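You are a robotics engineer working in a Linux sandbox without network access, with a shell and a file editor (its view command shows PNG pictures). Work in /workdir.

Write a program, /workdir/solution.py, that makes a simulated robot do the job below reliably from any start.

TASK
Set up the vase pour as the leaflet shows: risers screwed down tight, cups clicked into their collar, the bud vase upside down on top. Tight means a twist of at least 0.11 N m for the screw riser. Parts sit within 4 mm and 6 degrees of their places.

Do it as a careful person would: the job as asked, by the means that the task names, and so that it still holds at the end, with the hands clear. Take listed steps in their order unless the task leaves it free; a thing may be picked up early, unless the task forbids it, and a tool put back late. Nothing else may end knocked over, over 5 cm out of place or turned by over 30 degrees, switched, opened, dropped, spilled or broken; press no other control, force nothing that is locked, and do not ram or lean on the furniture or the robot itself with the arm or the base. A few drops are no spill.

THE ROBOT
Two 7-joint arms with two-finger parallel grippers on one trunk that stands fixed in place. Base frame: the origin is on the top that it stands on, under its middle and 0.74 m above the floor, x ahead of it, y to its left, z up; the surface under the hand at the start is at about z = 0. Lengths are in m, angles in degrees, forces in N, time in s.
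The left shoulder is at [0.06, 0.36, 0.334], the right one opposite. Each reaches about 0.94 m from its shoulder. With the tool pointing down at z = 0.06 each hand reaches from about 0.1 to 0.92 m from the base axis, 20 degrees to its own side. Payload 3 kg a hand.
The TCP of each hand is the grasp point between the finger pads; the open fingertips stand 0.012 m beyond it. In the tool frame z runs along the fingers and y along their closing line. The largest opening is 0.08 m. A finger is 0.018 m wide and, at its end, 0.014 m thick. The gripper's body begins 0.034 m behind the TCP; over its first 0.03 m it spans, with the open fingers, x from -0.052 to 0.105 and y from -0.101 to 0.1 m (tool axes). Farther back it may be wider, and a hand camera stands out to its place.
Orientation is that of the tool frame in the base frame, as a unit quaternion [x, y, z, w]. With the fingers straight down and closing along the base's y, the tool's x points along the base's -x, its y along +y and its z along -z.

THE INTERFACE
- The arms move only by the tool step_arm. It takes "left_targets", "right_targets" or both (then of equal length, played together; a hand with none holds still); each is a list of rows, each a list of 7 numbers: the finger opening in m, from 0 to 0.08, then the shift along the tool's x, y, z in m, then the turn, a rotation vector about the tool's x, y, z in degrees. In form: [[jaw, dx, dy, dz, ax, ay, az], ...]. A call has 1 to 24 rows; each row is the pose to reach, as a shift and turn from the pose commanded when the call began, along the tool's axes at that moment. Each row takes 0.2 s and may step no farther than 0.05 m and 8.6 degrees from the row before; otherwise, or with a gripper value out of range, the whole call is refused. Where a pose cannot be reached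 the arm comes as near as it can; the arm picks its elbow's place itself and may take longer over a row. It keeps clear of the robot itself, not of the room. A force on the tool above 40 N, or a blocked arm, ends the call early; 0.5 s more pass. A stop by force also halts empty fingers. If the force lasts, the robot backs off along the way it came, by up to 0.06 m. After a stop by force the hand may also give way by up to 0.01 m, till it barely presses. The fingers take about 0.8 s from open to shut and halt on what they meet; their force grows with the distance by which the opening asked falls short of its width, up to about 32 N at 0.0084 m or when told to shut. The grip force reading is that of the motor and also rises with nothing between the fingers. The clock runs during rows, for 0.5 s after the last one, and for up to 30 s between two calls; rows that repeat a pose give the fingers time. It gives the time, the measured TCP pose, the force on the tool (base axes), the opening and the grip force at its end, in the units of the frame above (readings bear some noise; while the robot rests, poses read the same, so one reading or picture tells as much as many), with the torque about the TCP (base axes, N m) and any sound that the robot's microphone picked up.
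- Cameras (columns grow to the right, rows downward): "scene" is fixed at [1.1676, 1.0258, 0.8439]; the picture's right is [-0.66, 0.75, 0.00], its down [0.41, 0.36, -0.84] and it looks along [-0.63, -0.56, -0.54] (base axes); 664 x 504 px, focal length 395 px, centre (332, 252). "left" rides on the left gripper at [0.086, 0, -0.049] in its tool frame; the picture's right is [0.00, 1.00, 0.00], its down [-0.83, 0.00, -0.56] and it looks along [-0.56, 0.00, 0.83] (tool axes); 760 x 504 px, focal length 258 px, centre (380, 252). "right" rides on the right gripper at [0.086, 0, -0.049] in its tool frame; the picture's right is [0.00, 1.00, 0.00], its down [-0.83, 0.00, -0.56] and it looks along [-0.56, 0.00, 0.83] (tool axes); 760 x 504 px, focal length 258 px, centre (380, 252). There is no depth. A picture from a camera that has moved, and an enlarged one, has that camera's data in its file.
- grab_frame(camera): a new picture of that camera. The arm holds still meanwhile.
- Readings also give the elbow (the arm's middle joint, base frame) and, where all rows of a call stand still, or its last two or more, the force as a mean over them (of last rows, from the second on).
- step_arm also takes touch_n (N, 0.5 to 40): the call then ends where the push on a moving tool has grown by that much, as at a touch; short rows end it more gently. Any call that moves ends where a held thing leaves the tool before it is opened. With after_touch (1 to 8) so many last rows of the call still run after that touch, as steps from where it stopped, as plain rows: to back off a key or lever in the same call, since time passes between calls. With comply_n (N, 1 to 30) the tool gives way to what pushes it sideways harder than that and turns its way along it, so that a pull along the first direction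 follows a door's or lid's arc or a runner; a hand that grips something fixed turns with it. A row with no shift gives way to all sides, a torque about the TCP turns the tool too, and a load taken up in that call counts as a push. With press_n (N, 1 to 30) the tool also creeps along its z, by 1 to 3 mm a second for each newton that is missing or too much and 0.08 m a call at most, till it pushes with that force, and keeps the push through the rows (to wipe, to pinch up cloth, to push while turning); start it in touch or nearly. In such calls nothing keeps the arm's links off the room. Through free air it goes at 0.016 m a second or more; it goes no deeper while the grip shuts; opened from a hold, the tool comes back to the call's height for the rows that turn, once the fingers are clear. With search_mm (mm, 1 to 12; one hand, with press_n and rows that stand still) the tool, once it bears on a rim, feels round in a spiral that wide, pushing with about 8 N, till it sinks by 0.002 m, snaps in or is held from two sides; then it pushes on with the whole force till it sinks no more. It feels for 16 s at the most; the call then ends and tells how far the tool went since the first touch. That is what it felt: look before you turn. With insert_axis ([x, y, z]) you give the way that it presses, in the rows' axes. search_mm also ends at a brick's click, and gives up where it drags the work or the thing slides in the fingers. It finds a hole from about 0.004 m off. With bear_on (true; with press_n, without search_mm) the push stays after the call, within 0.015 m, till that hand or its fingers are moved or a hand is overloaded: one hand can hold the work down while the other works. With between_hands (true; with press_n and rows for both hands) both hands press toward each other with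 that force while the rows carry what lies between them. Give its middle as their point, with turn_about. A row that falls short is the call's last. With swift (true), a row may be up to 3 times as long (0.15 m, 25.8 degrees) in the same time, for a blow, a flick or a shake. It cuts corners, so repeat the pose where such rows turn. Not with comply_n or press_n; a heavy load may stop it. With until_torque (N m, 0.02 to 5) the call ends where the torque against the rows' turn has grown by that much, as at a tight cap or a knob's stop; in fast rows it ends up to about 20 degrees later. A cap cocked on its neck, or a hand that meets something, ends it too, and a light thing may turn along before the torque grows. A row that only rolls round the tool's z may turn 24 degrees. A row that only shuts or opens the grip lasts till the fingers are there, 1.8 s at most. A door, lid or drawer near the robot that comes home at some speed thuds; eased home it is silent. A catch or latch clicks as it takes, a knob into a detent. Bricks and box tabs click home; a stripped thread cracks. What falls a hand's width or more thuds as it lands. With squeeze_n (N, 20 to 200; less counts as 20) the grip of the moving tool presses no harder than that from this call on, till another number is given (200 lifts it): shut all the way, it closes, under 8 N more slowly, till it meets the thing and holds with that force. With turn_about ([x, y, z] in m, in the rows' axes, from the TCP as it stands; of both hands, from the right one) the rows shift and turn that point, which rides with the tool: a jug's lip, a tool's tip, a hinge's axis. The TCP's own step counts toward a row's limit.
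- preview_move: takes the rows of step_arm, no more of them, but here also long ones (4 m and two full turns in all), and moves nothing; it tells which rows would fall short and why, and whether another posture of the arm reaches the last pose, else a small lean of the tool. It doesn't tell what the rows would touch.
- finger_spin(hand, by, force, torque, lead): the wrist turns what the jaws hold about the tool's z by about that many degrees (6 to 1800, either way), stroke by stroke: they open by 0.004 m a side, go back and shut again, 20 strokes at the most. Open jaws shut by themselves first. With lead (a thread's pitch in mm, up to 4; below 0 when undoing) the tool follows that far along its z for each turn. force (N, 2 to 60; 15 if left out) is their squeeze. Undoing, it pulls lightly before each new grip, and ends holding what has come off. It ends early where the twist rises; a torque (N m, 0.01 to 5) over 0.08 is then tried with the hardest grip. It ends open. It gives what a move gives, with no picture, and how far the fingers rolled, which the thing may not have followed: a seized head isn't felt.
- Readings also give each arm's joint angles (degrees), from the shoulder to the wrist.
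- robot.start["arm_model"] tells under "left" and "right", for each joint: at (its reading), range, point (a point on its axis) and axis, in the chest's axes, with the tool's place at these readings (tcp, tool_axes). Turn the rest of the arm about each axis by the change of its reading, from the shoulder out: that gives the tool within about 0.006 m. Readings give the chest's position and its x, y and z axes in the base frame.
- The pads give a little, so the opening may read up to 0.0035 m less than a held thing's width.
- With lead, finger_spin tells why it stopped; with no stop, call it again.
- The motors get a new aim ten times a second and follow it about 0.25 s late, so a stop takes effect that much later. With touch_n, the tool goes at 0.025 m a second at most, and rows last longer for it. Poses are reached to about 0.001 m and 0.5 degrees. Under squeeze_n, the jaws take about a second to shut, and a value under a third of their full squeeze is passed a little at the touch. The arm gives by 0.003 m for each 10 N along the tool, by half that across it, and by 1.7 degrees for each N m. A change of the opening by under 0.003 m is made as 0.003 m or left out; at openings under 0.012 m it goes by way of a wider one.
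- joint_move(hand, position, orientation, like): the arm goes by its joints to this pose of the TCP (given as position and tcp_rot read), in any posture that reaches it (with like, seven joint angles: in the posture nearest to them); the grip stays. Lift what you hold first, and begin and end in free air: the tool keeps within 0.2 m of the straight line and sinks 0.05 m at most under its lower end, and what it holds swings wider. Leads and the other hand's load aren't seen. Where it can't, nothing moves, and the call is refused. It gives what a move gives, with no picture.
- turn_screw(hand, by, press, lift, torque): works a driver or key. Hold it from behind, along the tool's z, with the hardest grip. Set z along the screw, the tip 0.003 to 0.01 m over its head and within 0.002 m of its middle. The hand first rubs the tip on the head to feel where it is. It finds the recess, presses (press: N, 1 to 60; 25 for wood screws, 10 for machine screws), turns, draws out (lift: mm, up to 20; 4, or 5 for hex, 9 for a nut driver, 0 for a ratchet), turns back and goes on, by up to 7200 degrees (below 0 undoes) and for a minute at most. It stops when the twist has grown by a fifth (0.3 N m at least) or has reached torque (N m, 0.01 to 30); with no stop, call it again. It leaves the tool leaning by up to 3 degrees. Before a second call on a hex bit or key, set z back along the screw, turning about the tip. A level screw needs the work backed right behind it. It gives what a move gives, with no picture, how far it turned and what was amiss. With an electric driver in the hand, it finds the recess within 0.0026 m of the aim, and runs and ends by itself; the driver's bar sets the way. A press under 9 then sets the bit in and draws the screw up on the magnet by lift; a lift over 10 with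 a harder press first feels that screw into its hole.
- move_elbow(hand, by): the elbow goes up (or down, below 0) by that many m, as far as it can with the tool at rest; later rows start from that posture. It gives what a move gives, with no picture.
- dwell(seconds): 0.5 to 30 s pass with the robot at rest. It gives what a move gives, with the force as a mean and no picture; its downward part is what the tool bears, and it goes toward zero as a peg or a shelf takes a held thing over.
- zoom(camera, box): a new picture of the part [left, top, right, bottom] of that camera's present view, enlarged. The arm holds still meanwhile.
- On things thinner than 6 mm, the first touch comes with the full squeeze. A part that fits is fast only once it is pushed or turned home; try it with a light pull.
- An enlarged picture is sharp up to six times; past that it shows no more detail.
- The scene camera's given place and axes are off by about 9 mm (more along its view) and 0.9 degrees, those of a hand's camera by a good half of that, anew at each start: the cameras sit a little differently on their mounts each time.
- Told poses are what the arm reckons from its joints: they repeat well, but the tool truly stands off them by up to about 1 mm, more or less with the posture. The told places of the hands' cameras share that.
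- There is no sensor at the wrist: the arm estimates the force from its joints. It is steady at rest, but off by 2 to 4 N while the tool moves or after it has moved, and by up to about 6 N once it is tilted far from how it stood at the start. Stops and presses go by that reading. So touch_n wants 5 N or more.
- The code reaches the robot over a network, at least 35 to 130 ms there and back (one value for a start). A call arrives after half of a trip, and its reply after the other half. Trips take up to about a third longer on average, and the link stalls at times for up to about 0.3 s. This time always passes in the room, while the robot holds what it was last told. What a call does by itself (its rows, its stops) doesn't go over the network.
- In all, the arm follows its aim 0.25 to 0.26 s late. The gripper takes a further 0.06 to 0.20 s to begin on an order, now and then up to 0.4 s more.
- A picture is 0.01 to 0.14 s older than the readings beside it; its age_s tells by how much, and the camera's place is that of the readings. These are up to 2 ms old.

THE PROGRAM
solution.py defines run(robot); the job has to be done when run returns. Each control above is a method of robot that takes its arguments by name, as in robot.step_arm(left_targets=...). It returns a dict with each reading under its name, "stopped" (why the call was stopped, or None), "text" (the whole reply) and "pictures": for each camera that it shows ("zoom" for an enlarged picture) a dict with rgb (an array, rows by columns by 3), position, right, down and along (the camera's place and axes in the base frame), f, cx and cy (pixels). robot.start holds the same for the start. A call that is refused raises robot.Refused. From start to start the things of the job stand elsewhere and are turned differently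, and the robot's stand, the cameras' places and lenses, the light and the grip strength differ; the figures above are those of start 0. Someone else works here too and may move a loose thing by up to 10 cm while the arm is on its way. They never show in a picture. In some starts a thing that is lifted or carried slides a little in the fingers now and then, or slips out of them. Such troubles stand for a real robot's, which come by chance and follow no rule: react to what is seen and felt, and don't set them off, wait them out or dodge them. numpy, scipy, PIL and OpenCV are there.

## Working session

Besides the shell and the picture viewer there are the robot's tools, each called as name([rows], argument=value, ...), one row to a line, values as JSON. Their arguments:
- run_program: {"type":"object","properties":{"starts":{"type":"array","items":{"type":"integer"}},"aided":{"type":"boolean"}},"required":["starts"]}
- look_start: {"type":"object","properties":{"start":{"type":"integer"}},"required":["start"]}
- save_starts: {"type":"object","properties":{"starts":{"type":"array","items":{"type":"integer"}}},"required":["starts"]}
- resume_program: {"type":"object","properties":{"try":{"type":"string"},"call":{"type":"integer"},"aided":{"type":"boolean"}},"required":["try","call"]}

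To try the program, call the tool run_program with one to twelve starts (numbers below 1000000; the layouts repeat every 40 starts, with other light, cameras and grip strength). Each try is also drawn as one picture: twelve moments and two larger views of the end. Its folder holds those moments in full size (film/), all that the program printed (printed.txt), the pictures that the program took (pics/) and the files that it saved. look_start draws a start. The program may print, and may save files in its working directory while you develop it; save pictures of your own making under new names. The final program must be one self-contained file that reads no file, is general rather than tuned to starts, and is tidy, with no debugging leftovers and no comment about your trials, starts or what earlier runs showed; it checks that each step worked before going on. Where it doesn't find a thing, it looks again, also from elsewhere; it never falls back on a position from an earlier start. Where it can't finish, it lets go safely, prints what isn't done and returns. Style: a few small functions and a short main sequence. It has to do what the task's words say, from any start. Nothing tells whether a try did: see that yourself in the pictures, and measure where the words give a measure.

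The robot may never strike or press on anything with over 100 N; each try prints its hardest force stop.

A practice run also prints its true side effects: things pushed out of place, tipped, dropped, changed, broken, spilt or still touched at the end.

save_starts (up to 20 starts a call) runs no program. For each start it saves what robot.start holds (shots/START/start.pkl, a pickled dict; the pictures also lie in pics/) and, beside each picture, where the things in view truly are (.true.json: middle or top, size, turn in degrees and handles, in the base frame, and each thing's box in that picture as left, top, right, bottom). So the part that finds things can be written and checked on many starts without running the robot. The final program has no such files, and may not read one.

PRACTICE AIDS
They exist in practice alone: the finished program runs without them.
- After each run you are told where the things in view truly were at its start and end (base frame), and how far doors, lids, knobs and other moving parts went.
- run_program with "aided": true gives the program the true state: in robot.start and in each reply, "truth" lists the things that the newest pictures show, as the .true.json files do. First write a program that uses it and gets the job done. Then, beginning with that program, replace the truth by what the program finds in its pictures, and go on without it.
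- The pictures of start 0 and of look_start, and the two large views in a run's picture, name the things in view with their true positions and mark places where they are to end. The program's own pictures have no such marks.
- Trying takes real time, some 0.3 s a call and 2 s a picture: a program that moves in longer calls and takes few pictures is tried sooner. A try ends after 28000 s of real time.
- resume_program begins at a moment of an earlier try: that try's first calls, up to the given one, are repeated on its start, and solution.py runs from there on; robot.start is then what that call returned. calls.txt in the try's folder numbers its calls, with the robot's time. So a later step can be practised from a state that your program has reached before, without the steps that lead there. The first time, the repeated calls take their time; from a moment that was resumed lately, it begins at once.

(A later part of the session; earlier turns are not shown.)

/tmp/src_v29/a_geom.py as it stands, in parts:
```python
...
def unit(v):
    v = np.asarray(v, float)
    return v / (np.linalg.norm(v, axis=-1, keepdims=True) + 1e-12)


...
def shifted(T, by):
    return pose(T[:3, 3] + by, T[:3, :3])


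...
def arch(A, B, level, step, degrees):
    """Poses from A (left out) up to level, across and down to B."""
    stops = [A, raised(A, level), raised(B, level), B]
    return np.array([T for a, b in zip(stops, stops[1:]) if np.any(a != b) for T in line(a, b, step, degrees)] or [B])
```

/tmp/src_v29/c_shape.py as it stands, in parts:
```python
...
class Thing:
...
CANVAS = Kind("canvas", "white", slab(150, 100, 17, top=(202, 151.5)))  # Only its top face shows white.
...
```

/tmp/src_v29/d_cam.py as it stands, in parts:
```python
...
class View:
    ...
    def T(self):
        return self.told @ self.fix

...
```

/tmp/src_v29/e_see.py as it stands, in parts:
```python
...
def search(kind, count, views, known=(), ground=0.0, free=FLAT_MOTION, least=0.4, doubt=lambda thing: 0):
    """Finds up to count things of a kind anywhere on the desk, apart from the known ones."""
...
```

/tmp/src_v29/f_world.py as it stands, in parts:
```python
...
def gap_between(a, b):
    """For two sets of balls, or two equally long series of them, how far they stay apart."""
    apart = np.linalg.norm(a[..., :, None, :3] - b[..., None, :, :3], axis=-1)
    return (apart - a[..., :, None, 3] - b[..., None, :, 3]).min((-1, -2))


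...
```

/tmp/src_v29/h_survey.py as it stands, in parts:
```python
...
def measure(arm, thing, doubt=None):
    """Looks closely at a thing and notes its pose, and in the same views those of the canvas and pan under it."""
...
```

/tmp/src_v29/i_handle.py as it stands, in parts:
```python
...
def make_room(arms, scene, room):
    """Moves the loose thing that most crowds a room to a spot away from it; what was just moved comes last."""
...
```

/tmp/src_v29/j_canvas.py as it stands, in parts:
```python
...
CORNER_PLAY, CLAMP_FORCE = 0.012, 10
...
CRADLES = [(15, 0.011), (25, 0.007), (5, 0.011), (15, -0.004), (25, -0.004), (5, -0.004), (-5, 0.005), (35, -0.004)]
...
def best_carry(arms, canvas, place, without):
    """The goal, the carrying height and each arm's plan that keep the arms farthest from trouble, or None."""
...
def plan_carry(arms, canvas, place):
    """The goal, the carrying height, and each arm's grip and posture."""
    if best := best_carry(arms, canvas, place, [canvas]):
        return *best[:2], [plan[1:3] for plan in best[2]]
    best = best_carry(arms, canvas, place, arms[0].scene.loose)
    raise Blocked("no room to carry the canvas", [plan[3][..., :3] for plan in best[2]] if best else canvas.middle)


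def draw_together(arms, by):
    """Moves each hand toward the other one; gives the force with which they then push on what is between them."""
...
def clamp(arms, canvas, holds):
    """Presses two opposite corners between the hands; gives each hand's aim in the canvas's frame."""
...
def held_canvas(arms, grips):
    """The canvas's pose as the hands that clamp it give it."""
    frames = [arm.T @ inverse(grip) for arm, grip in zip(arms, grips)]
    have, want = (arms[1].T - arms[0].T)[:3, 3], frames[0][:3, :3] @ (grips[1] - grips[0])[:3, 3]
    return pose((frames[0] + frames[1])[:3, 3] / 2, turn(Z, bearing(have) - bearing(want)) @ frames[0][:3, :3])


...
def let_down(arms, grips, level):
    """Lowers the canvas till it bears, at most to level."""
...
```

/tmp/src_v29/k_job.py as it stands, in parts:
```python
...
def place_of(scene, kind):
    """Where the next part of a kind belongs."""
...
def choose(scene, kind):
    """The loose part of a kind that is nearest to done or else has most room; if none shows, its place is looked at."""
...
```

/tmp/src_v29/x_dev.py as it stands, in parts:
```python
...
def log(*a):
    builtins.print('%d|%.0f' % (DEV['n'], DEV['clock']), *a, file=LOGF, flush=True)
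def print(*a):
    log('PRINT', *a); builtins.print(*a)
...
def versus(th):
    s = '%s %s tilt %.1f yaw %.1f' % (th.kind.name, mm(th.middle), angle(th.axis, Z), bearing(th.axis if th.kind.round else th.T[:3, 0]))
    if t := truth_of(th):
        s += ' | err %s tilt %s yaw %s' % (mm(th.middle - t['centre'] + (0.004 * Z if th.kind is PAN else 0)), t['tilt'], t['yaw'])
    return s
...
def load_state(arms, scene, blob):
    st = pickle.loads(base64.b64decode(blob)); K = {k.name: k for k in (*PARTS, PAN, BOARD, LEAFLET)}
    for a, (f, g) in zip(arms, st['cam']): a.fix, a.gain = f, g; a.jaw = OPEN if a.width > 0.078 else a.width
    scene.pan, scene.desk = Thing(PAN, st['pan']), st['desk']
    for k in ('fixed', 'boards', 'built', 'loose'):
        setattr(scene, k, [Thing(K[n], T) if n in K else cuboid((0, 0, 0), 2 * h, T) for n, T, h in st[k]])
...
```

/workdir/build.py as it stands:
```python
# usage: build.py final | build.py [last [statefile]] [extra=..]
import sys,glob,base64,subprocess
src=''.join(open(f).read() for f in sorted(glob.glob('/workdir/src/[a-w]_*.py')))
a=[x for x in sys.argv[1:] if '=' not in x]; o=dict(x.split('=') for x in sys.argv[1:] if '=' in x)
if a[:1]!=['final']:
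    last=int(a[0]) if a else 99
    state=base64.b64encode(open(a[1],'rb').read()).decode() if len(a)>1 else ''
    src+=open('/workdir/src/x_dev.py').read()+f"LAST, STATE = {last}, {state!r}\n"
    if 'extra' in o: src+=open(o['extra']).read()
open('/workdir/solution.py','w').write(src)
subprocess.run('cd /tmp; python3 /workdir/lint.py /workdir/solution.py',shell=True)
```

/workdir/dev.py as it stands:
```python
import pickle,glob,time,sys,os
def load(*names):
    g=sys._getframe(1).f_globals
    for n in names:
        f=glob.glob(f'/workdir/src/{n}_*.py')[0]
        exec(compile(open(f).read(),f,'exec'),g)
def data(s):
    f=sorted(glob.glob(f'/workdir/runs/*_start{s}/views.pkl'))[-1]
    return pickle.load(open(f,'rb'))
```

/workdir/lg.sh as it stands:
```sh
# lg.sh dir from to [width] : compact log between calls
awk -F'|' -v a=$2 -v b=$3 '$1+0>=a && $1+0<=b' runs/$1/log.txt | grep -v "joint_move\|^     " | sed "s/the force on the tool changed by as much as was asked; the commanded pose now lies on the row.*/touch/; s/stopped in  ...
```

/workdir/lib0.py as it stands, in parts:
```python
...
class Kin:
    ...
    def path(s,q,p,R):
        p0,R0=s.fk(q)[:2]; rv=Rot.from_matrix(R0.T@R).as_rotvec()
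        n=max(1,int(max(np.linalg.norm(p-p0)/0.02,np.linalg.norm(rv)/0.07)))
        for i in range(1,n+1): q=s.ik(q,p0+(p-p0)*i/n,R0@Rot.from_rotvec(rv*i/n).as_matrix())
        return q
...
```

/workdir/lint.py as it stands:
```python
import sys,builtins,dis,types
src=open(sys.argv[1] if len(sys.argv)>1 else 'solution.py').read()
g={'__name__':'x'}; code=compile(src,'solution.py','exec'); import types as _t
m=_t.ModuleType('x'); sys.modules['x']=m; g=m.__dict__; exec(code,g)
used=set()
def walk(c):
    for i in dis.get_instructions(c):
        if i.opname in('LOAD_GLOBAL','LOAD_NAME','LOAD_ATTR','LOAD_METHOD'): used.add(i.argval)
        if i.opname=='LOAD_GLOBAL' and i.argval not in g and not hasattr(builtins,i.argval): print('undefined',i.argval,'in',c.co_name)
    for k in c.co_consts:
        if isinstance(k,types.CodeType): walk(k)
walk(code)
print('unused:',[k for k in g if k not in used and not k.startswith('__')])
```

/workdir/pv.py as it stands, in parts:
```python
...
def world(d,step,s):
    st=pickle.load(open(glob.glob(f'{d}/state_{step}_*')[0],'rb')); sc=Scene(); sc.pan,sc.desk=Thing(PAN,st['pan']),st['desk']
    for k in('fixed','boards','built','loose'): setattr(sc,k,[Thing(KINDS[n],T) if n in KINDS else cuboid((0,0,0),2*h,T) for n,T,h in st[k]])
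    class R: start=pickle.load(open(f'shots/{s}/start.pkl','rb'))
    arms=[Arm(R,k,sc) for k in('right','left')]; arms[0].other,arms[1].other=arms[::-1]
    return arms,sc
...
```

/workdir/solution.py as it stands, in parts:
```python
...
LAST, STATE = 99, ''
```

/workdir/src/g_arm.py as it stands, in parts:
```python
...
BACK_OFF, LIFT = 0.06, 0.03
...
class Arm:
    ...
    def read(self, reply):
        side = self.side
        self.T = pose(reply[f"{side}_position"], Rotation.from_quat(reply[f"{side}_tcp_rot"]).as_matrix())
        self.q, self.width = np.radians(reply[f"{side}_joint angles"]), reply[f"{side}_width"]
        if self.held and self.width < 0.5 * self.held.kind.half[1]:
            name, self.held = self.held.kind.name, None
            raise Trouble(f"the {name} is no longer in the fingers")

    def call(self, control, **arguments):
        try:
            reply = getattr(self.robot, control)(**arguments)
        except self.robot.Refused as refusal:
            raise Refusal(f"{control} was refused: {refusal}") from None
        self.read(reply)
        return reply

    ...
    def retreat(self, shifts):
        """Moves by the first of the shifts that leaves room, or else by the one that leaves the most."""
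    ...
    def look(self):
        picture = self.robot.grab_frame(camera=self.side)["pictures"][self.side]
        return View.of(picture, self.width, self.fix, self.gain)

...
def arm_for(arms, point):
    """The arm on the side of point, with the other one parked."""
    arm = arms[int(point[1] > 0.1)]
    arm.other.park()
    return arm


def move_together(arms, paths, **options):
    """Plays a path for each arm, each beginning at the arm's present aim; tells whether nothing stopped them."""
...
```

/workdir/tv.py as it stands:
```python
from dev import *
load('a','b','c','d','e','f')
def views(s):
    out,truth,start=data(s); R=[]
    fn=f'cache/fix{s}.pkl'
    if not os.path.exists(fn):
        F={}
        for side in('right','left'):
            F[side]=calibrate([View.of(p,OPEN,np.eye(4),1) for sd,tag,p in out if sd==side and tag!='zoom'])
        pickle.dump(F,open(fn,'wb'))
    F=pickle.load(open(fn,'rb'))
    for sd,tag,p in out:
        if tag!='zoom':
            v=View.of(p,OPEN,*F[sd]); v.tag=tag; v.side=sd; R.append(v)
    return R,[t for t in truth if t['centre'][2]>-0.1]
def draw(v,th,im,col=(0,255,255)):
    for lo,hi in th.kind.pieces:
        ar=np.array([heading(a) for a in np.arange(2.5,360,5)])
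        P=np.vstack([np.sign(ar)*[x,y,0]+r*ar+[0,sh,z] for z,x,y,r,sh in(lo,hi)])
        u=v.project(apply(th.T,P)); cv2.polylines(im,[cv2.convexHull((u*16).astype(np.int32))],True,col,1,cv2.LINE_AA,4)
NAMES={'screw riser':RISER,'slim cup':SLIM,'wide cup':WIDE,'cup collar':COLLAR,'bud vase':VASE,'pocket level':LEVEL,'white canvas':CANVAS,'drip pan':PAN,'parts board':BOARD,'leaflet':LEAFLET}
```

```bash
cd /workdir; n=$(grep "STEP 5" runs/029_start48/log.txt | head -1 | cut -d'|' -f1); bash lg.sh 029_start48 $n $((n+75)) 250
```

```text
287|1114 s  r [631.9 97.4 120.3] w22.5 F[-0.4, -0.8, -1.5]  
287|1114 === STEP 5 canvas cpu 59
288|1116 s  r [631.9 97.5 120.1] w79.8 F[-0.4, -1.0, -1.4]  
292|1119 pan pan [568.4 55.6 10.0] tilt 0.0 yaw 1.8 | err [-0.6 0.6 -0.0] tilt 0 yaw 2.0
298|1128 refit canvas [647.9 326.6 43.5] tilt 0.0 yaw 80.3 | err [-0.1 1.6 -1.5] tilt 0 yaw 80.0 sup 0.94 moved [-0.3 0.2 -0.8]
298|1128 carry 0.115 turn 102 [('[578.3 255.6 48.1]', 15, -0.26), ('[715.4 396.2 35.7]', 25, -0.42)]
306|1151 s {'touch_n': 8} r [569.2 247.4 47.5] w79.8 F[0.1, 0.0, -0.8]  
307|1154 s {'touch_n': 8} l [723.8 404.8 35.5] w80.1 F[0.5, 0.3, 1.5]  
308|1156 s  r [574.6 253.2 47.2] w79.8 F[-0.9, -0.9, -0.8] l [718.2 399.4 36.2] w80.1 F[1.5, 0.3, 1.1]  
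309|1157    dwell {'seconds': 0.5}  
310|1158 s  r [575.8 254.6 47.1] w79.8 F[0.2, -1.0, -0.8] l [717.1 398.0 36.0] w80.1 F[1.4, -0.1, 1.2]  
311|1159    dwell {'seconds': 0.5}  
312|1160 s  r [577.8 256.3 46.3] w79.8 F[0.1, -1.5, -0.1] l [715.3 396.4 35.8] w80.1 F[1.7, 0.5, 0.6]  
313|1161    dwell {'seconds': 0.5}  
314|1162 s  r [578.9 256.9 46.2] w80.1 F[-3.0, -5.4, -0.1] l [714.8 396.9 36.8] w80.1 F[3.5, 4.4, -0.2]  
315|1163    dwell {'seconds': 0.5}  
316|1164 s  r [579.2 256.9 46.1] w80.1 F[-5.5, -7.0, 0.8] l [714.6 396.8 37.2] w80.1 F[6.0, 6.9, 0.0]  
317|1165    dwell {'seconds': 0.5}  
318|1166 s  r [579.9 257.8 45.7] w80.1 F[-8.0, -11.5, 1.1] l [714.0 397.6 38.4] w80.1 F[8.7, 10.4, -0.1]  
319|1167    dwell {'seconds': 0.5}  
320|1172 s  r [618.3 93.9 116.5] w80.1 F[1.5, -6.4, -1.1] l [595.7 283.8 107.4] w80.1 F[-1.1, 9.8, 0.1]  
321|1177 s  r [643.8 3.4 74.4] w79.8 F[1.1, 0.9, -0.9] l [489.1 104.3 65.0] w80.1 F[1.1, 1.9, -0.9]  
322|1178 s  r [647.1 4.5 76.6] w79.8 F[0.9, -1.2, -0.9] l [492.2 104.5 68.6] w80.1 F[-1.1, 3.0, -1.2]  
323|1180 s {'touch_n': 5} r [647.2 4.8 65.4] w79.8 F[2.5, -0.6, -1.9] l [491.3 104.8 55.9] w80.1 F[-0.6, 2.3, -0.5] ["STOP 8: touch
324|1182 s {'touch_n': 5} r [647.3 5.3 55.4] w79.8 F[1.5, 0.7, 1.0] l [491.6 104.8 46.0] w80.1 F[0.5, 3.2, 1.1]  
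325|1184 s  r [661.4 -4.4 56.1] w79.8 F[-0.4, 1.1, -0.8] l [478.3 113.6 44.8] w80.1 F[2.0, 2.1, -0.4]  
326|1186    dwell {'seconds': 0.5}  
327|1187 s  r [660.9 -4.0 116.9] w79.8 F[0.1, 0.0, -1.0]  
328|1189 s  l [478.6 114.0 104.6] w80.1 F[2.6, 2.4, -0.3]  
328|1189 laid canvas [568.5 55.8 52.0] tilt 0.2 yaw -178.0 | err [-79.5 -269.2 7.0] tilt 0 yaw 80.0 place [568.4 55.6 56.0]
329|1190 s  l [478.2 114.2 110.4] w80.1 F[2.1, 2.2, -0.6]  
335|1199 pan pan [569.0 55.8 10.0] tilt 0.0 yaw 1.6 | err [0.0 0.8 -0.0] tilt 0 yaw 2.0
339|1204 refit canvas [578.9 64.0 63.5] tilt 0.0 yaw -178.4 | err [-12.1 -82.0 21.5] tilt 22 yaw 167.0 sup 0.32 moved [10.4 8.2 11.5]
339|1204 PRINT Setback: the canvas is not where it was
339|1204 === STEP 5 canvas cpu 67
353|1224 pan pan [568.7 55.6 10.0] tilt 0.0 yaw 1.4 | err [-0.3 0.6 -0.0] tilt 0 yaw 2.0
353|1224 refit wide cup [478.1 262.4 47.1] tilt 0.0 yaw -41.5 | err [0.1 1.4 0.1] tilt 0 yaw -99.0 sup 0.79 moved [-9.8 5.3 -0.3]
353|1224 refit vase [371.7 363.6 52.7] tilt 180.0 yaw -86.8 | err [-0.3 1.6 0.7] tilt 0 yaw 1.0 sup 0.71 moved [-0.1 0.0 -0.1]
353|1224 refit slim cup [548.1 -308.3 25.1] tilt 88.6 yaw -7.4 | err [0.1 0.7 -0.9] tilt 89 yaw 82.0 sup 0.88 moved [-0.3 0.0 -0.5]
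353|1224 refit collar [496.3 -248.6 20.8] tilt 0.0 yaw -9.7 | err [0.3 0.4 -1.2] tilt 0 yaw -99.0 sup 0.86 moved [0.1 0.4 0.5]
353|1224 refit level [663.3 -189.9 26.2] tilt 0.0 yaw 166.4 | err [-0.7 0.1 3.2] tilt 0 yaw 166.0 sup 0.70 moved [-2.0 0.6 0.3]
353|1224 survey 
357|1231 pan pan [569.0 55.8 10.0] tilt 0.0 yaw 1.5 | err [0.0 0.8 -0.0] tilt 0 yaw 2.0
362|1238 refit canvas [590.3 146.7 41.0] tilt 23.0 yaw 167.1 | err [-0.7 0.7 -1.0] tilt 22 yaw 167.0 sup 0.87 moved [-0.7 0.2 -0.1]
362|1238 PRINT Setback: no room to carry the canvas
362|1238 === STEP 5 canvas cpu 81
```

View /workdir/runs/029_start48/film.png

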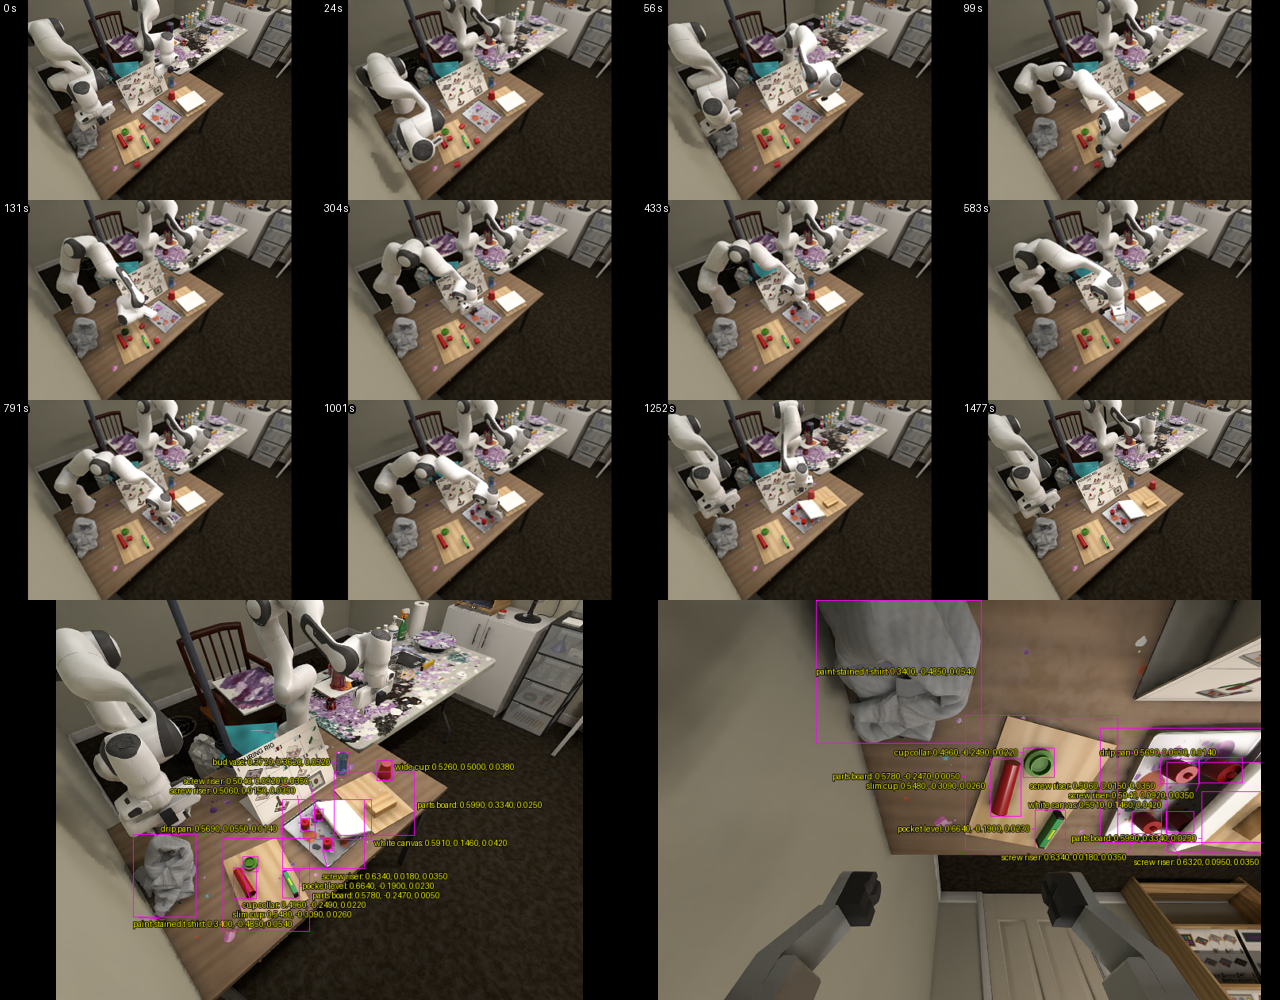

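```bash
cd /workdir; grep -l between_hands runs/*/calls.txt | tr '\n' ' '; echo; python3 - <<'E'
import re,glob,numpy as np
for f in sorted(glob.glob('runs/02[5-9]*/log.txt')):
    L=open(f).read().split('\n'); out=[]
    for i,l in enumerate(L):
        if ' carry ' in l and 'turn' in l:
            hd=l.split('carry')[1].split('[(')[0]+' '.join(re.findall(r"\]', (\d+), ",l)); seq=[]
            for m in L[i+1:]:
                if 'laid' in m or 'PRINT' in m: break
                g=re.search(r'r \[(.*?)\] w\S+ F\[(.*?)\] l \[(.*?)\] w\S+ F\[(.*?)\]',m)
                if g:
                    a,b=(np.array(g[k].split(),float) for k in(1,3)); fa,fb=(np.array(g[k].split(','),float) for k in(2,4)); u=(b-a)/np.linalg.norm(b-a)
                    seq.append('%.0f/%.1f%s'%((fb-fa)@u/2,np.linalg.norm((b-a)[:2]),'t' if 'touch' in m else ''))
            k=next((j for j,s in enumerate(seq) if s.endswith('t')),len(seq))
            print(f[5:-8].ljust(12),hd.ljust(24),' '.join(seq[max(k-5,0):k+1]))
E
```

```text
025_start0    0.09 turn 114 15 15     10/190.1 14/189.8 13/190.1 15/189.9 14/189.7 2/191.3t
025_start3    0.09 turn -2 15 25      8/192.9 13/192.5 11/192.1 9/191.4 9/191.4 3/191.7t
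025_start4    0.09 turn -2 25 15      7/192.7 12/191.9 11/192.0 10/191.8 9/191.9 10/190.7t
025_start6    0.115 turn 70 5 25      11/191.5 15/191.0 12/190.3 13/189.0 13/188.8 2/189.8t
027_start10   0.115 turn 74 5 25      9/191.6 13/191.1 13/189.6 8/188.6 7/188.1 1/189.6t
027_start11   0.09 turn -4 5 25       10/193.3 14/193.1 13/192.7 11/192.5 12/192.6 1/193.2t
027_start13   0.09 turn 100 15 15     10/190.9 15/190.4 13/189.9 13/189.2 12/189.4 2/190.5t
027_start15   0.09 turn -1 15 25      10/192.0 13/191.2 11/190.6 11/190.4 11/190.4 11/189.5t
027_start6    0.115 turn 72 5 25      12/191.4 15/190.9 11/188.8 12/188.7 11/188.5 2/189.4t
027_start8    0.115 turn 103 15 25    10/194.7 15/194.2 7/192.6 9/191.7 10/192.1 3/192.7t
028_start1    0.115 turn 102 5 15     8/192.6 14/192.5 12/192.4 7/191.9 8/192.2 2/192.5t
028_start10   0.115 turn 74 5 25      9/191.2 14/190.9 13/189.9 10/188.9 9/189.0 1/189.7t
028_start12   0.09 turn -8 15 25      6/192.6 10/192.1 8/191.7 8/191.5 7/191.2 1/191.8t
028_start14   0.09 turn 87 15 15      9/189.9 14/189.7 10/189.8 12/189.5 11/189.7 1/191.1t
028_start16   0.09 turn 75 5 15       8/191.7 13/191.3 10/191.0 10/190.8 11/190.5 3/191.1t
028_start17   0.09 turn 2 15 25       9/193.0 13/192.4 10/191.6 10/191.5 9/191.5 1/192.2t
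028_start18   0.09 turn 10 25 15      6/190.3 11/189.7 8/188.6 7/188.4 8/188.5 7/188.5t
028_start19   0.09 turn -1 25 15      10/190.7 12/190.4 13/190.0 11/189.8 12/189.9 1/190.4t
028_start2    0.09 turn 90 15 15      11/190.9 15/190.6 12/190.0 11/189.5 11/189.7 3/190.0t
028_start5    0.09 turn 71 15 15      10/191.0 15/190.7 14/190.3 14/190.4 14/189.8 1/190.7t
028_start7    0.09 turn 64 15 25      7/192.3 13/191.9 9/191.4 8/190.8 9/191.0 3/190.8t
028_start9    0.09 turn 80 15 25      9/192.0 14/191.4 9/190.2 8/188.8 8/188.8 7/188.3t
029_start40   0.09 turn 116 15 15     11/190.0 16/189.8 11/189.2 13/189.4 14/189.3 1/190.3t
029_start43   0.09 turn -1 15 25      7/192.3 11/191.8 10/191.4 9/191.1 11/191.0 2/191.5t
029_start44   0.09 turn -2 25 15      5/192.3 12/191.9 11/191.3 10/191.2 10/190.8 1/191.7t
029_start46   0.115 turn 71 5 25      7/192.5 10/192.0 6/189.6 5/189.5 5/189.0 3/188.3t
029_start47   0.09 turn 62 15 25      9/192.8 14/192.3 11/192.1 10/192.2 10/191.9 2/192.1t
029_start48   0.115 turn 102 15 25    9/194.7 14/193.7 8/191.2 0/184.7 2/184.4 2/185.2t
029_start51   0.09 turn -1 5 25       10/193.5 14/193.0 12/192.8 10/192.5 11/192.5 5/192.6t
029_start52   0.09 turn -8 15 25      8/190.3 13/189.9 11/189.8 10/189.2 10/189.2 2/189.9t
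029_start53   0.09 turn 99 25 15      6/192.5 11/192.1 7/190.5 4/188.9 3/189.1 3/187.9t
029_start55   0.09 turn -2 15 25      8/191.4 13/191.0 12/190.3 11/190.2 11/190.0 1/190.8t
029_start56   0.09 turn 76 5 15       7/192.1 12/191.5 12/191.8 12/191.4 13/191.6 3/192.1t
029_start59   0.09 turn 1 25 15       7/192.2 12/191.7 13/191.1 12/191.1 12/190.9 0/191.6t
```

```bash
cd /workdir; sed -n '312,326p' runs/029_start48/calls.txt | cut -c1-150; ls runs/029_start48/state*; cat xcarry.py; grep -c refused runs/029_start48/log.txt; grep -n "STOP\|stopped" runs/029_start46/log.txt | grep -v "touch_n\|finger_spin" | cut -c1-420
```

```text
312 1159.7 s step_arm
313 1160.8 s dwell
314 1161.8 s step_arm
315 1162.9 s dwell
316 1163.9 s step_arm
317 1165.0 s dwell
318 1166.0 s step_arm
319 1167.1 s dwell
320 1172.5 s step_arm
321 1177.3 s step_arm
322 1178.1 s step_arm
323 1180.3 s step_arm
324 1182.0 s step_arm
325 1184.3 s step_arm
326 1185.5 s dwell
runs/029_start48/state_1_call85.pkl
runs/029_start48/state_2_call127.pkl
runs/029_start48/state_3_call221.pkl
runs/029_start48/state_4_call287.pkl
runs/029_start48/state_s_call157.pkl
runs/029_start48/state_s_call353.pkl
runs/029_start48/state_s_call40.pkl
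runs/029_start48/state_s_call408.pkl
runs/029_start48/state_s_call465.pkl
def do_next(arms, scene, trouble):
    survey(arms, scene)
    canvas = choose(scene, CANVAS)
    measure(arm_for(arms, canvas.middle), canvas)
    home = canvas.T.copy()
    for _ in range(3):
        try:
            goal, height, holds = plan_carry(arms, canvas, place_of(scene, CANVAS)); break
        except Blocked as b:
            print(b); make_room(arms, scene, b.room)
    grips, above = clamp(arms, canvas, holds), shifted(goal, Z * 0.018)
    def report(tag):
        c = Thing(CANVAS, held_canvas(arms, grips)); arms[0].look(); arms[1].look()
        reply = arms[0].call("dwell", seconds=0.5)
        log(tag, versus(c), reply['right_force'], reply['left_force'])
    report('clamped')
    log(carry(arms, grips, above, height), carry(arms, grips, above)); report('above')
    log(carry(arms, grips, shifted(home, Z * 0.018), height)); report('back')
    let_down(arms, grips, home[2, 3] - 0.004); report('down')
    draw_together(arms, -CORNER_PLAY - 0.005)
    for arm in arms:
        arm.retreat([BACK_OFF * Z, -BACK_OFF * arm.T[:3, 2]])
    raise Enough
0
467:468|1372    step_arm  r [561.1 -286.6 154.7] w19.4 F[0.2, 0.9, 1.2] ['heard: thud', 'stopped in row 9 (right hand): the held thing left the tool; the commanded pose is now the measured one'] 
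579:573|1522    step_arm  r [567.8 -55.1 270.7] w22.0 F[0.4, -0.1, 3.1] ['stopped in row 3 (right hand): the force on the tool passed its limit at 40 N (the readings are from after the stop); the commanded pose is now the measured one'] 
606:603|1570    step_arm  l [368.4 296.8 143.9] w34.9 F[0.5, 0.6, 1.1] ['stopped in row 8 (left hand): the held thing left the tool; the commanded pose is now the measured one'] 
```

```bash
cd /workdir; bash lg.sh 029_start46 520 590 190; n=$(grep "refused step_arm" runs/029_start53/log.txt | head -1 | cut -d'|' -f1); bash lg.sh 029_start53 $((n-12)) $n 330; bash lg.sh 029_start48 128 140 200
```

```text
520|1455 s  r [567.1 -55.3 285.6] w23.0 F[0.6, 0.2, 0.7]  
521|1458 s {'touch_n': 5} r [566.7 -55.1 271.9] w23.0 F[1.9, 1.6, 0.1] ["STOP 10: touch
522|1459 s {'touch_n': 5} r [566.5 -55.2 271.9] w23.0 F[1.6, 1.5, 0.2] ["STOP 3: touch
522|1459 top at 259.9
523|1460 s  r [567.0 -54.9 271.8] w23.0 F[1.4, 1.4, 5.2]  
524|1461 s  r [566.9 -54.9 271.7] w23.0 F[1.7, 1.1, 10.0]  
525|1462 s  r [567.4 -54.4 271.4] w23.0 F[1.2, 0.6, 17.3]  
526|1464 s  r [567.4 -54.0 270.4] w23.0 F[-2.6, -1.6, 23.0] ['heard: snap'] 
527|1466 s  r [566.8 -54.8 290.5] w23.0 F[1.2, 0.3, -0.4]  
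528|1467 s  r [565.9 -55.6 331.4] w23.0 F[-0.2, 0.5, 0.5]  
529|1468 s  r [566.8 -55.6 331.5] w79.9 F[-0.1, -0.9, -0.2]  
533|1471 PRINT Setback: the collar has moved
533|1471 === STEP 9 slim cup cpu 94
550|1491 pan pan [566.3 -56.2 10.0] tilt 0.0 yaw -9.0 | err [-0.7 -0.2 -0.0] tilt 0 yaw -9.0
550|1491 refit vase [361.8 295.7 28.5] tilt 92.1 yaw 7.2 | err [-1.2 -1.3 0.5] tilt 88 yaw 100.0 sup 0.70 moved [-0.4 -0.3 -0.1]
550|1491 refit slim cup [566.3 -56.2 204.3] tilt 0.0 yaw 43.9 | err [0.3 -0.2 3.3] tilt 0 yaw 57.0 sup 0.70 moved [-0.3 -1.5 2.3]
550|1491 refit canvas [565.2 -55.3 57.7] tilt 0.0 yaw 170.6 | err [-0.8 -1.3 0.7] tilt 0 yaw 171.0 sup 0.58 moved [0.7 -1.1 0.8]
550|1491 refit level [486.8 -43.2 79.0] tilt 0.0 yaw 81.0 | err [-0.2 -0.2 -0.0] tilt 0 yaw 81.0 sup 0.81 moved [1.5 2.2 0.1]
550|1491 refit wide cup [566.7 -55.6 101.4] tilt 0.0 yaw 6.7 | err [0.7 0.4 -0.6] tilt 0 yaw 154.0 sup 0.40 moved [1.6 -0.6 -2.2]
550|1491 refit collar [566.2 -56.2 142.8] tilt 0.0 yaw -129.2 | err [0.2 -0.2 0.8] tilt 0 yaw 9.0 sup 0.57 moved [0.2 -1.2 -0.5]
550|1491 survey 
554|1497 s  r [663.3 -124.5 329.7] w79.9 F[0.0, 0.2, 1.9]  
556|1500 s  r [550.2 63.8 271.6] w79.9 F[-0.4, 1.5, 2.0]  
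557|1500 refit collar [566.0 -56.0 143.6] tilt 0.0 yaw 119.1 | err [0.0 -0.0 1.6] tilt 0 yaw 9.0 sup 0.68 moved [0.1 -1.1 0.3]
561|1503 refit slim cup [566.4 -56.0 203.2] tilt 0.0 yaw 4.1 | err [0.4 0.0 2.2] tilt 0 yaw 57.0 sup 0.66 moved [0.2 0.2 -1.1]
562|1507 s  r [550.9 62.9 332.2] w22.0 F[-1.1, 0.7, 1.8]  
564|1510 s  r [566.4 -55.2 284.5] w22.0 F[0.8, -0.5, 2.1]  
565|1513 s {'touch_n': 5} r [566.9 -55.7 270.6] w22.0 F[0.6, -0.1, 0.4] ["STOP 11: touch
566|1514 s {'touch_n': 5} r [566.6 -55.7 270.6] w22.0 F[0.5, 0.1, 0.3] ["STOP 3: touch
566|1514 top at 258.6
567|1515 s  r [566.9 -56.0 270.6] w22.3 F[-0.2, -0.2, 5.7]  
568|1516 s  r [567.1 -55.6 270.6] w22.3 F[-1.2, -2.4, 11.7]  
569|1518 s  r [567.0 -55.5 270.5] w22.3 F[-0.6, -2.3, 16.4]  
570|1519 s  r [567.2 -55.6 270.5] w22.3 F[-2.3, -2.2, 21.9]  
571|1520 s  r [567.4 -55.5 270.6] w22.3 F[-4.4, -3.5, 27.6]  
572|1521 s  r [567.7 -55.4 270.5] w22.3 F[-5.3, -3.5, 32.8]  
573|1522 s  r [567.8 -55.1 270.7] w22.0 F[0.4, -0.1, 3.1] ['STOP 3: the force on the tool passed its limit at 40 N (the readings are from after the stop); the commanded pose is now the measu
574|1524 s  r [568.1 -54.9 300.2] w22.0 F[0.5, -1.0, 1.3]  
575|1525 s  r [566.4 -55.7 330.3] w22.0 F[0.9, 0.8, -0.2]  
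576|1526 s  r [566.4 -55.8 330.2] w79.6 F[0.2, 0.6, -0.2]  
580|1530 refit slim cup [566.6 -56.0 203.3] tilt 0.0 yaw 16.0 | err [-0.4 -0.0 2.3] tilt 0 yaw 57.0 sup 0.64 moved [0.6 -0.0 1.3]
580|1530 === STEP 10 vase cpu 96
588|1543 refit collar [565.3 -56.8 144.3] tilt 0.0 yaw -120.5 | err [-1.7 -0.8 2.3] tilt 0 yaw 9.0 sup 0.66 moved [-0.7 -0.7 0.8]
527|1511 refit vase [308.5 312.0 53.1] tilt 180.0 yaw 93.5 | err [0.5 -1.0 1.1] tilt 0 yaw -105.0 sup 0.80 moved [0.6 0.0 -0.2]
527|1511 plan left vase tool tilt 82 cam z 0.99 pitch 97 at [308.5 315.0 60.4]
528|1515 s  l [375.9 410.8 181.0] w72.9 F[1.9, -1.2, -1.6]  
530|1518 s  l [308.2 374.7 68.1] w72.9 F[0.6, -2.3, -5.3]  
532|1521 s {'touch_n': 8} l [308.5 315.1 60.2] w72.9 F[1.0, -2.5, -3.4]  
533|1524 s {'squeeze_n': 20} l [308.4 314.9 60.1] w50.7 F[0.5, -2.5, -3.2]  
535|1525 s  l [308.6 314.9 90.1] w50.7 F[0.0, -1.4, -4.5]  
536|1525 hold vase d 0.0 [0.0 0.0 0.0] rot 0 TRUE slide [-0.0 0.2 -0.0] off [0.2 -0.4 -1.1] tilt 0
537|1532 s  l [309.4 314.6 330.4] w50.7 F[-0.6, 0.0, -5.4]  
538|1536 s  l [421.5 184.9 327.9] w50.7 F[0.4, -1.7, -5.6] ['left hand out of reach, approached as far as the arm can: row 18 (row 18: joint 7 at its end (1 is at the shoulder); short by 0.011 m and 5.0 degrees)'] 
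538|1536   refused step_arm row 1 steps farther than a row can; nothing moved 
538|1536 PRINT Setback: step_arm was refused: row 1 steps farther than a row can; nothing moved
538|1536 === STEP 10 vase cpu 101
128|535 s  r [505.1 90.8 120.3] w80.1 F[-0.5, -1.4, -0.9]  
132|539 pan pan [570.0 56.4 10.0] tilt 0.0 yaw 3.8 | err [-0.0 0.4 -0.0] tilt 0 yaw 4.0
136|543 refit riser [717.3 -125.5 17.3] tilt 90.0 yaw -19.9 | err [0.3 0.5 0.3] tilt 90 yaw 70.0 sup 0.82 moved [-0.0 0.3 1.8]
136|543 plan right riser tool tilt 23 cam z -0.38 pitch 67 at [716.1 -125.0 15.9]
137|547 s  r [670.1 -26.1 170.8] w50.1 F[0.0, -1.6, -0.4]  
140|555 s {'touch_n': 8} r [719.2 -127.4 23.4] w50.1 F[1.3, -0.8, -0.9] ["STOP 3: touch
140|555 PRINT Setback: the right hand was held up
140|555 === STEP 3 riser cpu 42
```

```bash
cd /workdir; cat > xc2.py <<'E'
CHUNK = 6
def carry(arms, grips, goal, height=0.0, step=0.012, **options):
    now = held_canvas(arms, grips)
    poses = np.array([now, *arch(now, goal, height, step, 3)])
    for k in range(1, len(poses), CHUNK):
        ok = move_together(arms, [poses[k - 1:k + CHUNK] @ grip for grip in grips], **options)
        if not options:
            arms[0].look(); arms[1].look()
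            log('   true', versus(Thing(CANVAS, held_canvas(arms, grips))), [np.round(t['centre'], 3) for t in DEV['truth'] if t['name'] == 'wide cup'])
        if not ok: return False
    return True
E
python3 build.py 5 runs/029_start48/state_4_call287.pkl extra=xc2.py; grep -n "def load\|centre\|tilt" dev.py | head
```

```text
unused: []
2:def load(*names):
```

resume_program(try="029_start48", call=287, aided=true)

```text
start 48: the program ran to its end; ended at 1203 s after 74 calls; force stops 0; side effects: none; picture: runs/030_start48/film.png
truly, at the start (base frame, m): drip pan middle [0.571, 0.059, 0.014], turned 4.0 degrees; white canvas middle [0.648, 0.325, 0.045], turned 80.0 degrees; pocket level middle [0.665, -0.19, 0.023], turned 166.0 degrees; wide cup middle [0.488, 0.256, 0.047], turned -96.0 degrees; bud vase middle [0.372, 0.362, 0.052], turned 1.0 degrees; screw riser middle [0.717, -0.126, 0.017], turned 70.0 degrees; screw riser middle [0.749, -0.324, 0.017], turned -24.0 degrees; screw riser middle [0.552, -0.135, 0.026], turned 12.0 degrees; screw riser middle [0.572, -0.254, 0.026], turned 153.0 degrees; cup collar middle [0.497, -0.249, 0.022], turned -99.0 degrees; slim cup middle [0.548, -0.309, 0.026], turned 82.0 degrees; paint-stained t-shirt middle [0.34, -0.485, 0.054], its own corners (two of the hem, then the upper outer ends) [[0.319, -0.579, 0.002], [0.323, -0.542, 0.001], [0.418, -0.583, 0.021], [0.356, -0.58, 0.002]], the middle of its top edge [0.339, -0.436, 0.099], 12% lying open; parts board middle [0.579, -0.246, 0.005], turned 76.0 degrees; leaflet middle [0.292, 0.103, 0.133], turned 90.0 degrees; parts board middle [0.598, 0.334, 0.025], turned 80.0 degrees
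truly, at the end (base frame, m): drip pan middle [0.569, 0.055, 0.014], turned 2.0 degrees; white canvas middle [0.568, 0.056, 0.057], turned -178.0 degrees; pocket level middle [0.664, -0.19, 0.023], turned 166.0 degrees; wide cup middle [0.488, 0.256, 0.047], turned -96.0 degrees; bud vase middle [0.372, 0.362, 0.052], turned 1.0 degrees; screw riser middle [0.634, 0.018, 0.035], turned 36.0 degrees; screw riser middle [0.506, 0.015, 0.035], turned -59.0 degrees; screw riser middle [0.503, 0.091, 0.035], turned -136.0 degrees; screw riser middle [0.631, 0.095, 0.035], turned -149.0 degrees; cup collar middle [0.496, -0.249, 0.022], turned -99.0 degrees; slim cup middle [0.548, -0.309, 0.026], turned 82.0 degrees; parts board middle [0.598, 0.334, 0.025], turned 80.0 degrees; leaflet middle [0.292, 0.103, 0.133], turned 90.0 degrees
```

```bash
cd /workdir; bash lg.sh 030_start48 0 100 190 | grep -v dwell | tail -42
```

```text
0|0 === STEP 5 canvas cpu 2
1|1116 s  r [631.8 97.5 120.4] w79.8 F[-0.4, -1.0, -1.4]  
5|1119 pan pan [568.7 55.8 10.0] tilt 0.0 yaw 1.9 | err [-0.3 0.8 -0.0] tilt 0 yaw 2.0
11|1128 refit canvas [647.9 327.0 44.2] tilt 0.0 yaw 80.3 | err [-0.1 2.0 -0.8] tilt 0 yaw 80.0 sup 0.93 moved [-0.3 0.5 -0.1]
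11|1128 carry 0.115 turn 102 [('[578.4 255.9 48.8]', 15, -0.26), ('[715.4 396.5 36.4]', 25, -0.42)]
19|1149 s {'touch_n': 8} r [569.7 247.6 48.9] w79.8 F[-1.1, 0.3, 0.1]  
20|1152 s {'touch_n': 8} l [723.2 405.3 36.0] w80.1 F[1.5, -0.2, 1.7]  
21|1153 s  r [575.6 253.2 47.9] w79.8 F[0.5, -1.5, -0.8] l [718.3 400.1 36.5] w80.1 F[1.6, 1.0, 1.1]  
23|1156 s  r [576.8 254.8 48.1] w79.8 F[0.4, -0.8, -0.5] l [716.4 398.0 36.4] w80.1 F[1.5, 0.7, 1.1]  
25|1158 s  r [578.4 255.7 48.0] w79.8 F[-0.4, -1.0, -0.9] l [715.1 396.5 36.8] w80.1 F[1.5, 0.7, 1.1]  
27|1160 s  r [579.1 257.1 47.7] w80.1 F[-3.8, -4.5, -0.5] l [715.3 397.3 36.7] w80.1 F[4.4, 5.0, 0.8]  
29|1162 s  r [579.5 257.4 47.5] w80.1 F[-8.4, -8.5, 1.7] l [714.9 397.7 38.2] w80.1 F[8.4, 8.5, 0.4]  
31|1165 s  r [579.9 256.5 116.6] w80.1 F[-4.9, -7.5, -1.7] l [714.7 397.1 108.8] w80.1 F[6.3, 6.6, 0.7]  
33|1165    true canvas [648.2 327.7 113.9] tilt 0.4 yaw 80.7 | err [0.2 0.7 -2.1] tilt 1 yaw 81.0 [array([0.488, 0.256, 0.047])]
34|1167 s  r [591.5 191.2 117.6] w80.1 F[-2.2, -6.4, -2.4] l [675.6 365.7 107.9] w80.1 F[4.1, 8.1, -0.9]  
36|1167    true canvas [634.1 279.5 113.8] tilt 0.4 yaw 98.8 | err [-0.9 0.5 -3.2] tilt 2 yaw 99.0 [array([0.488, 0.256, 0.047])]
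37|1169 s  r [607.0 134.0 118.6] w80.1 F[0.8, -6.1, -1.8] l [633.5 324.6 107.5] w80.1 F[1.3, 6.5, 0.2]  
39|1169    true canvas [620.9 230.5 114.8] tilt 0.2 yaw 116.6 | err [-0.1 -0.5 -3.2] tilt 3 yaw 117.0 [array([0.488, 0.256, 0.047])]
40|1171 s  r [622.4 86.5 118.0] w80.1 F[0.2, -5.2, -0.8] l [589.2 275.6 107.3] w80.1 F[1.0, 6.2, -0.1]  
42|1171    true canvas [606.0 182.4 114.2] tilt 0.1 yaw 134.5 | err [0.0 -0.6 -3.8] tilt 3 yaw 134.0 [array([0.488, 0.256, 0.047])]
43|1173 s  r [636.4 47.6 117.8] w80.1 F[3.6, -2.4, -2.0] l [547.6 218.1 107.3] w80.1 F[-1.1, 6.3, -0.7]  
45|1173    true canvas [591.5 134.0 113.9] tilt 0.5 yaw 152.1 | err [-0.5 -1.0 -4.1] tilt 3 yaw 152.0 [array([0.488, 0.256, 0.047])]
46|1175 s  r [646.6 17.2 117.6] w80.1 F[2.7, -2.3, -2.1] l [510.1 152.5 107.2] w80.1 F[-0.4, 5.0, -0.5]  
48|1175    true canvas [577.8 86.0 113.6] tilt 0.5 yaw 169.8 | err [0.8 -1.0 -4.4] tilt 3 yaw 170.0 [array([0.488, 0.256, 0.047])]
49|1177 s  r [649.4 0.8 97.3] w80.1 F[5.2, -3.0, 0.4] l [488.2 105.0 86.2] w80.1 F[-2.3, 4.5, -0.6]  
51|1177    true canvas [567.9 53.9 92.9] tilt 0.4 yaw -178.3 | err [0.9 -0.1 -5.1] tilt 3 yaw -179.0 [array([0.488, 0.256, 0.047])]
52|1178 s  r [649.3 0.9 76.7] w80.1 F[4.1, -3.3, -0.1] l [488.4 104.8 65.9] w80.1 F[-2.6, 5.3, -0.4]  
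54|1178    true canvas [567.9 53.7 72.4] tilt 0.3 yaw -178.3 | err [0.9 -0.3 -4.6] tilt 3 yaw -178.0 [array([0.488, 0.256, 0.047])]
55|1179 s  r [650.4 3.5 77.3] w80.1 F[1.5, -3.3, -0.9] l [488.6 106.8 67.9] w80.1 F[-1.6, 4.3, -1.3]  
57|1179    true canvas [568.4 55.7 73.7] tilt 0.2 yaw -178.0 | err [0.4 -0.3 -4.3] tilt 3 yaw -178.0 [array([0.488, 0.256, 0.047])]
58|1181 s {'touch_n': 5} r [650.7 3.6 66.1] w80.1 F[3.8, -2.7, -0.3] l [488.7 106.9 56.3] w80.1 F[-3.0, 5.1, 0.4]  
59|1183 s {'touch_n': 5} r [650.9 3.6 57.0] w80.1 F[4.1, -4.2, -0.2] l [489.4 106.6 46.6] w80.1 F[-1.7, 3.4, 0.4]  
60|1185 s  r [663.0 -4.1 56.8] w79.8 F[0.4, 0.0, -1.3] l [475.0 115.3 45.3] w80.1 F[2.2, 2.7, 0.0]  
62|1188 s  r [663.0 -3.9 116.0] w79.8 F[-0.7, 1.0, 0.3]  
63|1190 s  l [474.9 115.9 105.7] w80.1 F[0.8, 2.3, -0.6]  
63|1190 laid canvas [569.0 55.6 53.0] tilt 0.2 yaw -178.0 | err [1.0 -0.4 -25.0] tilt 3 yaw -178.0 place [568.7 55.8 56.0]
64|1190 s  l [475.4 115.7 109.2] w80.1 F[1.3, 2.5, -0.8]  
70|1199 pan pan [568.9 55.4 10.0] tilt 0.0 yaw 1.8 | err [-0.1 0.4 -0.0] tilt 0 yaw 2.0
74|1203 refit canvas [568.3 57.0 54.5] tilt 0.0 yaw -178.2 | err [0.3 1.0 -2.5] tilt 0 yaw -178.0 sup 0.88 moved [-0.7 1.4 1.5]
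74|1203 END cpu 9
```

```bash
cd /workdir; cat > t47.py <<'E'
# which cradle pairs are feasible just before the canvas is carried
from pv import *
import re
G=globals()
runs=sys.argv[1:]
for d in runs:
    s=int(d.split('start')[1])%40
    arms,sc=world('runs/'+d,4,s if os.path.exists(f'shots/{s}') else 0)
    cv=[t for t in sc.loose if t.kind is CANVAS][0]; place=place_of(sc,CANVAS)
    out=[]
    for name,cr in (('5',[(5,0.011)]),('10',[(10,0.011)]),('15',[(15,0.011)]),('5/15',[(15,0.011),(5,0.011)]),('20',[(20,0.011)]),('25',[(25,0.011)])):
        CRADLES[:]=cr
        r=[best_carry(arms,cv,place,w) for w in ([cv],sc.loose)]
        out.append(name+':'+'/'.join('--' if b is None else '%.0f'%(1000*gap_between(b[2][0][3],b[2][1][3]).min()) for b in r))
    print(d,'  '.join(out),flush=True)
E
sed -i 's/^import re/import re,os/' t47.py; (python3 t47.py 029_start40 029_start43 029_start44 029_start46 029_start48 029_start51 029_start53 029_start55 029_start47 029_start52 > o1.txt 2>&1 & python3 t47.py 029_start56 029_start59 028_start1 028_start2 028_start5 028_start9 028_start10 028_start14 028_start17 028_start18 > o2.txt 2>&1; wait); cat o1.txt o2.txt
```

```text
029_start40 5:--/--  10:22/22  15:49/49  5/15:49/49  20:85/85  25:48/48
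029_start43 5:--/--  10:--/40  15:--/54  5/15:--/54  20:--/73  25:--/109
029_start44 5:--/--  10:--/--  15:--/--  5/15:--/--  20:--/73  25:--/109
029_start46 5:42/44  10:46/46  15:--/60  5/15:55/60  20:--/73  25:--/84
029_start48 5:--/--  10:--/29  15:--/61  5/15:24/61  20:--/91  25:--/115
029_start51 5:--/64  10:--/82  15:--/62  5/15:--/62  20:--/86  25:--/95
029_start53 5:--/30  10:--/53  15:--/58  5/15:--/58  20:--/83  25:--/106
029_start55 5:32/32  10:54/54  15:64/64  5/15:64/64  20:85/85  25:106/106
029_start47 5:--/--  10:--/43  15:--/55  5/15:--/55  20:--/86  25:--/110
029_start52 5:--/34  10:--/55  15:--/60  5/15:--/60  20:--/83  25:--/109
029_start56 5:39/39  10:--/41  15:--/64  5/15:59/64  20:--/80  25:--/94
029_start59 5:64/64  10:64/64  15:62/62  5/15:62/62  20:--/--  25:--/--
028_start1 5:--/76  10:--/94  15:--/71  5/15:--/71  20:--/80  25:--/65
028_start2 5:--/--  10:41/41  15:54/54  5/15:54/54  20:84/84  25:107/107
028_start5 5:30/30  10:48/48  15:59/59  5/15:59/59  20:90/90  25:116/116
028_start9 5:--/--  10:--/44  15:--/55  5/15:--/55  20:--/84  25:--/104
028_start10 5:29/29  10:--/53  15:--/58  5/15:48/58  20:--/91  25:--/117
028_start14 5:30/30  10:33/33  15:61/61  5/15:61/61  20:86/86  25:--/111
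028_start17 5:--/29  10:--/52  15:--/58  5/15:--/58  20:--/80  25:--/87
028_start18 5:--/--  10:--/37  15:--/53  5/15:--/53  20:--/70  25:--/105
```

```bash
cd /workdir; cat > xc3.py <<'E'
TRIALS = [([(15, 0.011)], 10), ([(10, 0.011)], 10), ([(15, 0.011)], 16), ([(20, 0.011)], 10), ([(25, 0.011)], 10), ([(15, 0.011), (25, 0.007)], 13), ([(25, 0.007)], 13)]
def do_next(arms, scene, trouble):
    global CLAMP_FORCE
    if not scene.pan: load_state(arms, scene, STATE)
    canvas = choose(scene, CANVAS); home = None
    for cradles, CLAMP_FORCE in TRIALS:
        CRADLES[:] = cradles
        measure(arm_for(arms, canvas.middle), canvas)
        home = canvas.T.copy() if home is None else home
        for _ in range(3):
            try:
                goal, height, holds = plan_carry(arms, canvas, place_of(scene, CANVAS)); break
            except Blocked as b:
                print(b); make_room(arms, scene, b.room)
        grips, above = clamp(arms, canvas, holds), shifted(goal, Z * 0.018)
        def report(tag):
            c = Thing(CANVAS, held_canvas(arms, grips)); arms[0].look()
            reply = arms[0].call("dwell", seconds=0.5)
            f = np.subtract(reply["left_force"], reply["right_force"]) @ unit((arms[1].T - arms[0].T)[:3, 3]) / 2
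            log('REP', cradles, CLAMP_FORCE, tag, 'F %.1f' % f, versus(c).split('|')[-1])
            if f < 1.5: raise Enough
        report('clamped')
        for _ in range(2):
            carry(arms, grips, above, height); report('above')
            carry(arms, grips, shifted(home, Z * 0.018), height); report('back')
        let_down(arms, grips, home[2, 3] - 0.004)
        canvas.T = shifted(held_canvas(arms, grips), Z * 0.003)
        draw_together(arms, -CORNER_PLAY - 0.005)
        for arm in arms:
            arm.retreat([BACK_OFF * Z, -BACK_OFF * arm.T[:3, 2]])
    raise Enough
E
python3 build.py 5 runs/029_start48/state_4_call287.pkl extra=xc3.py
```

```text
unused: []
```

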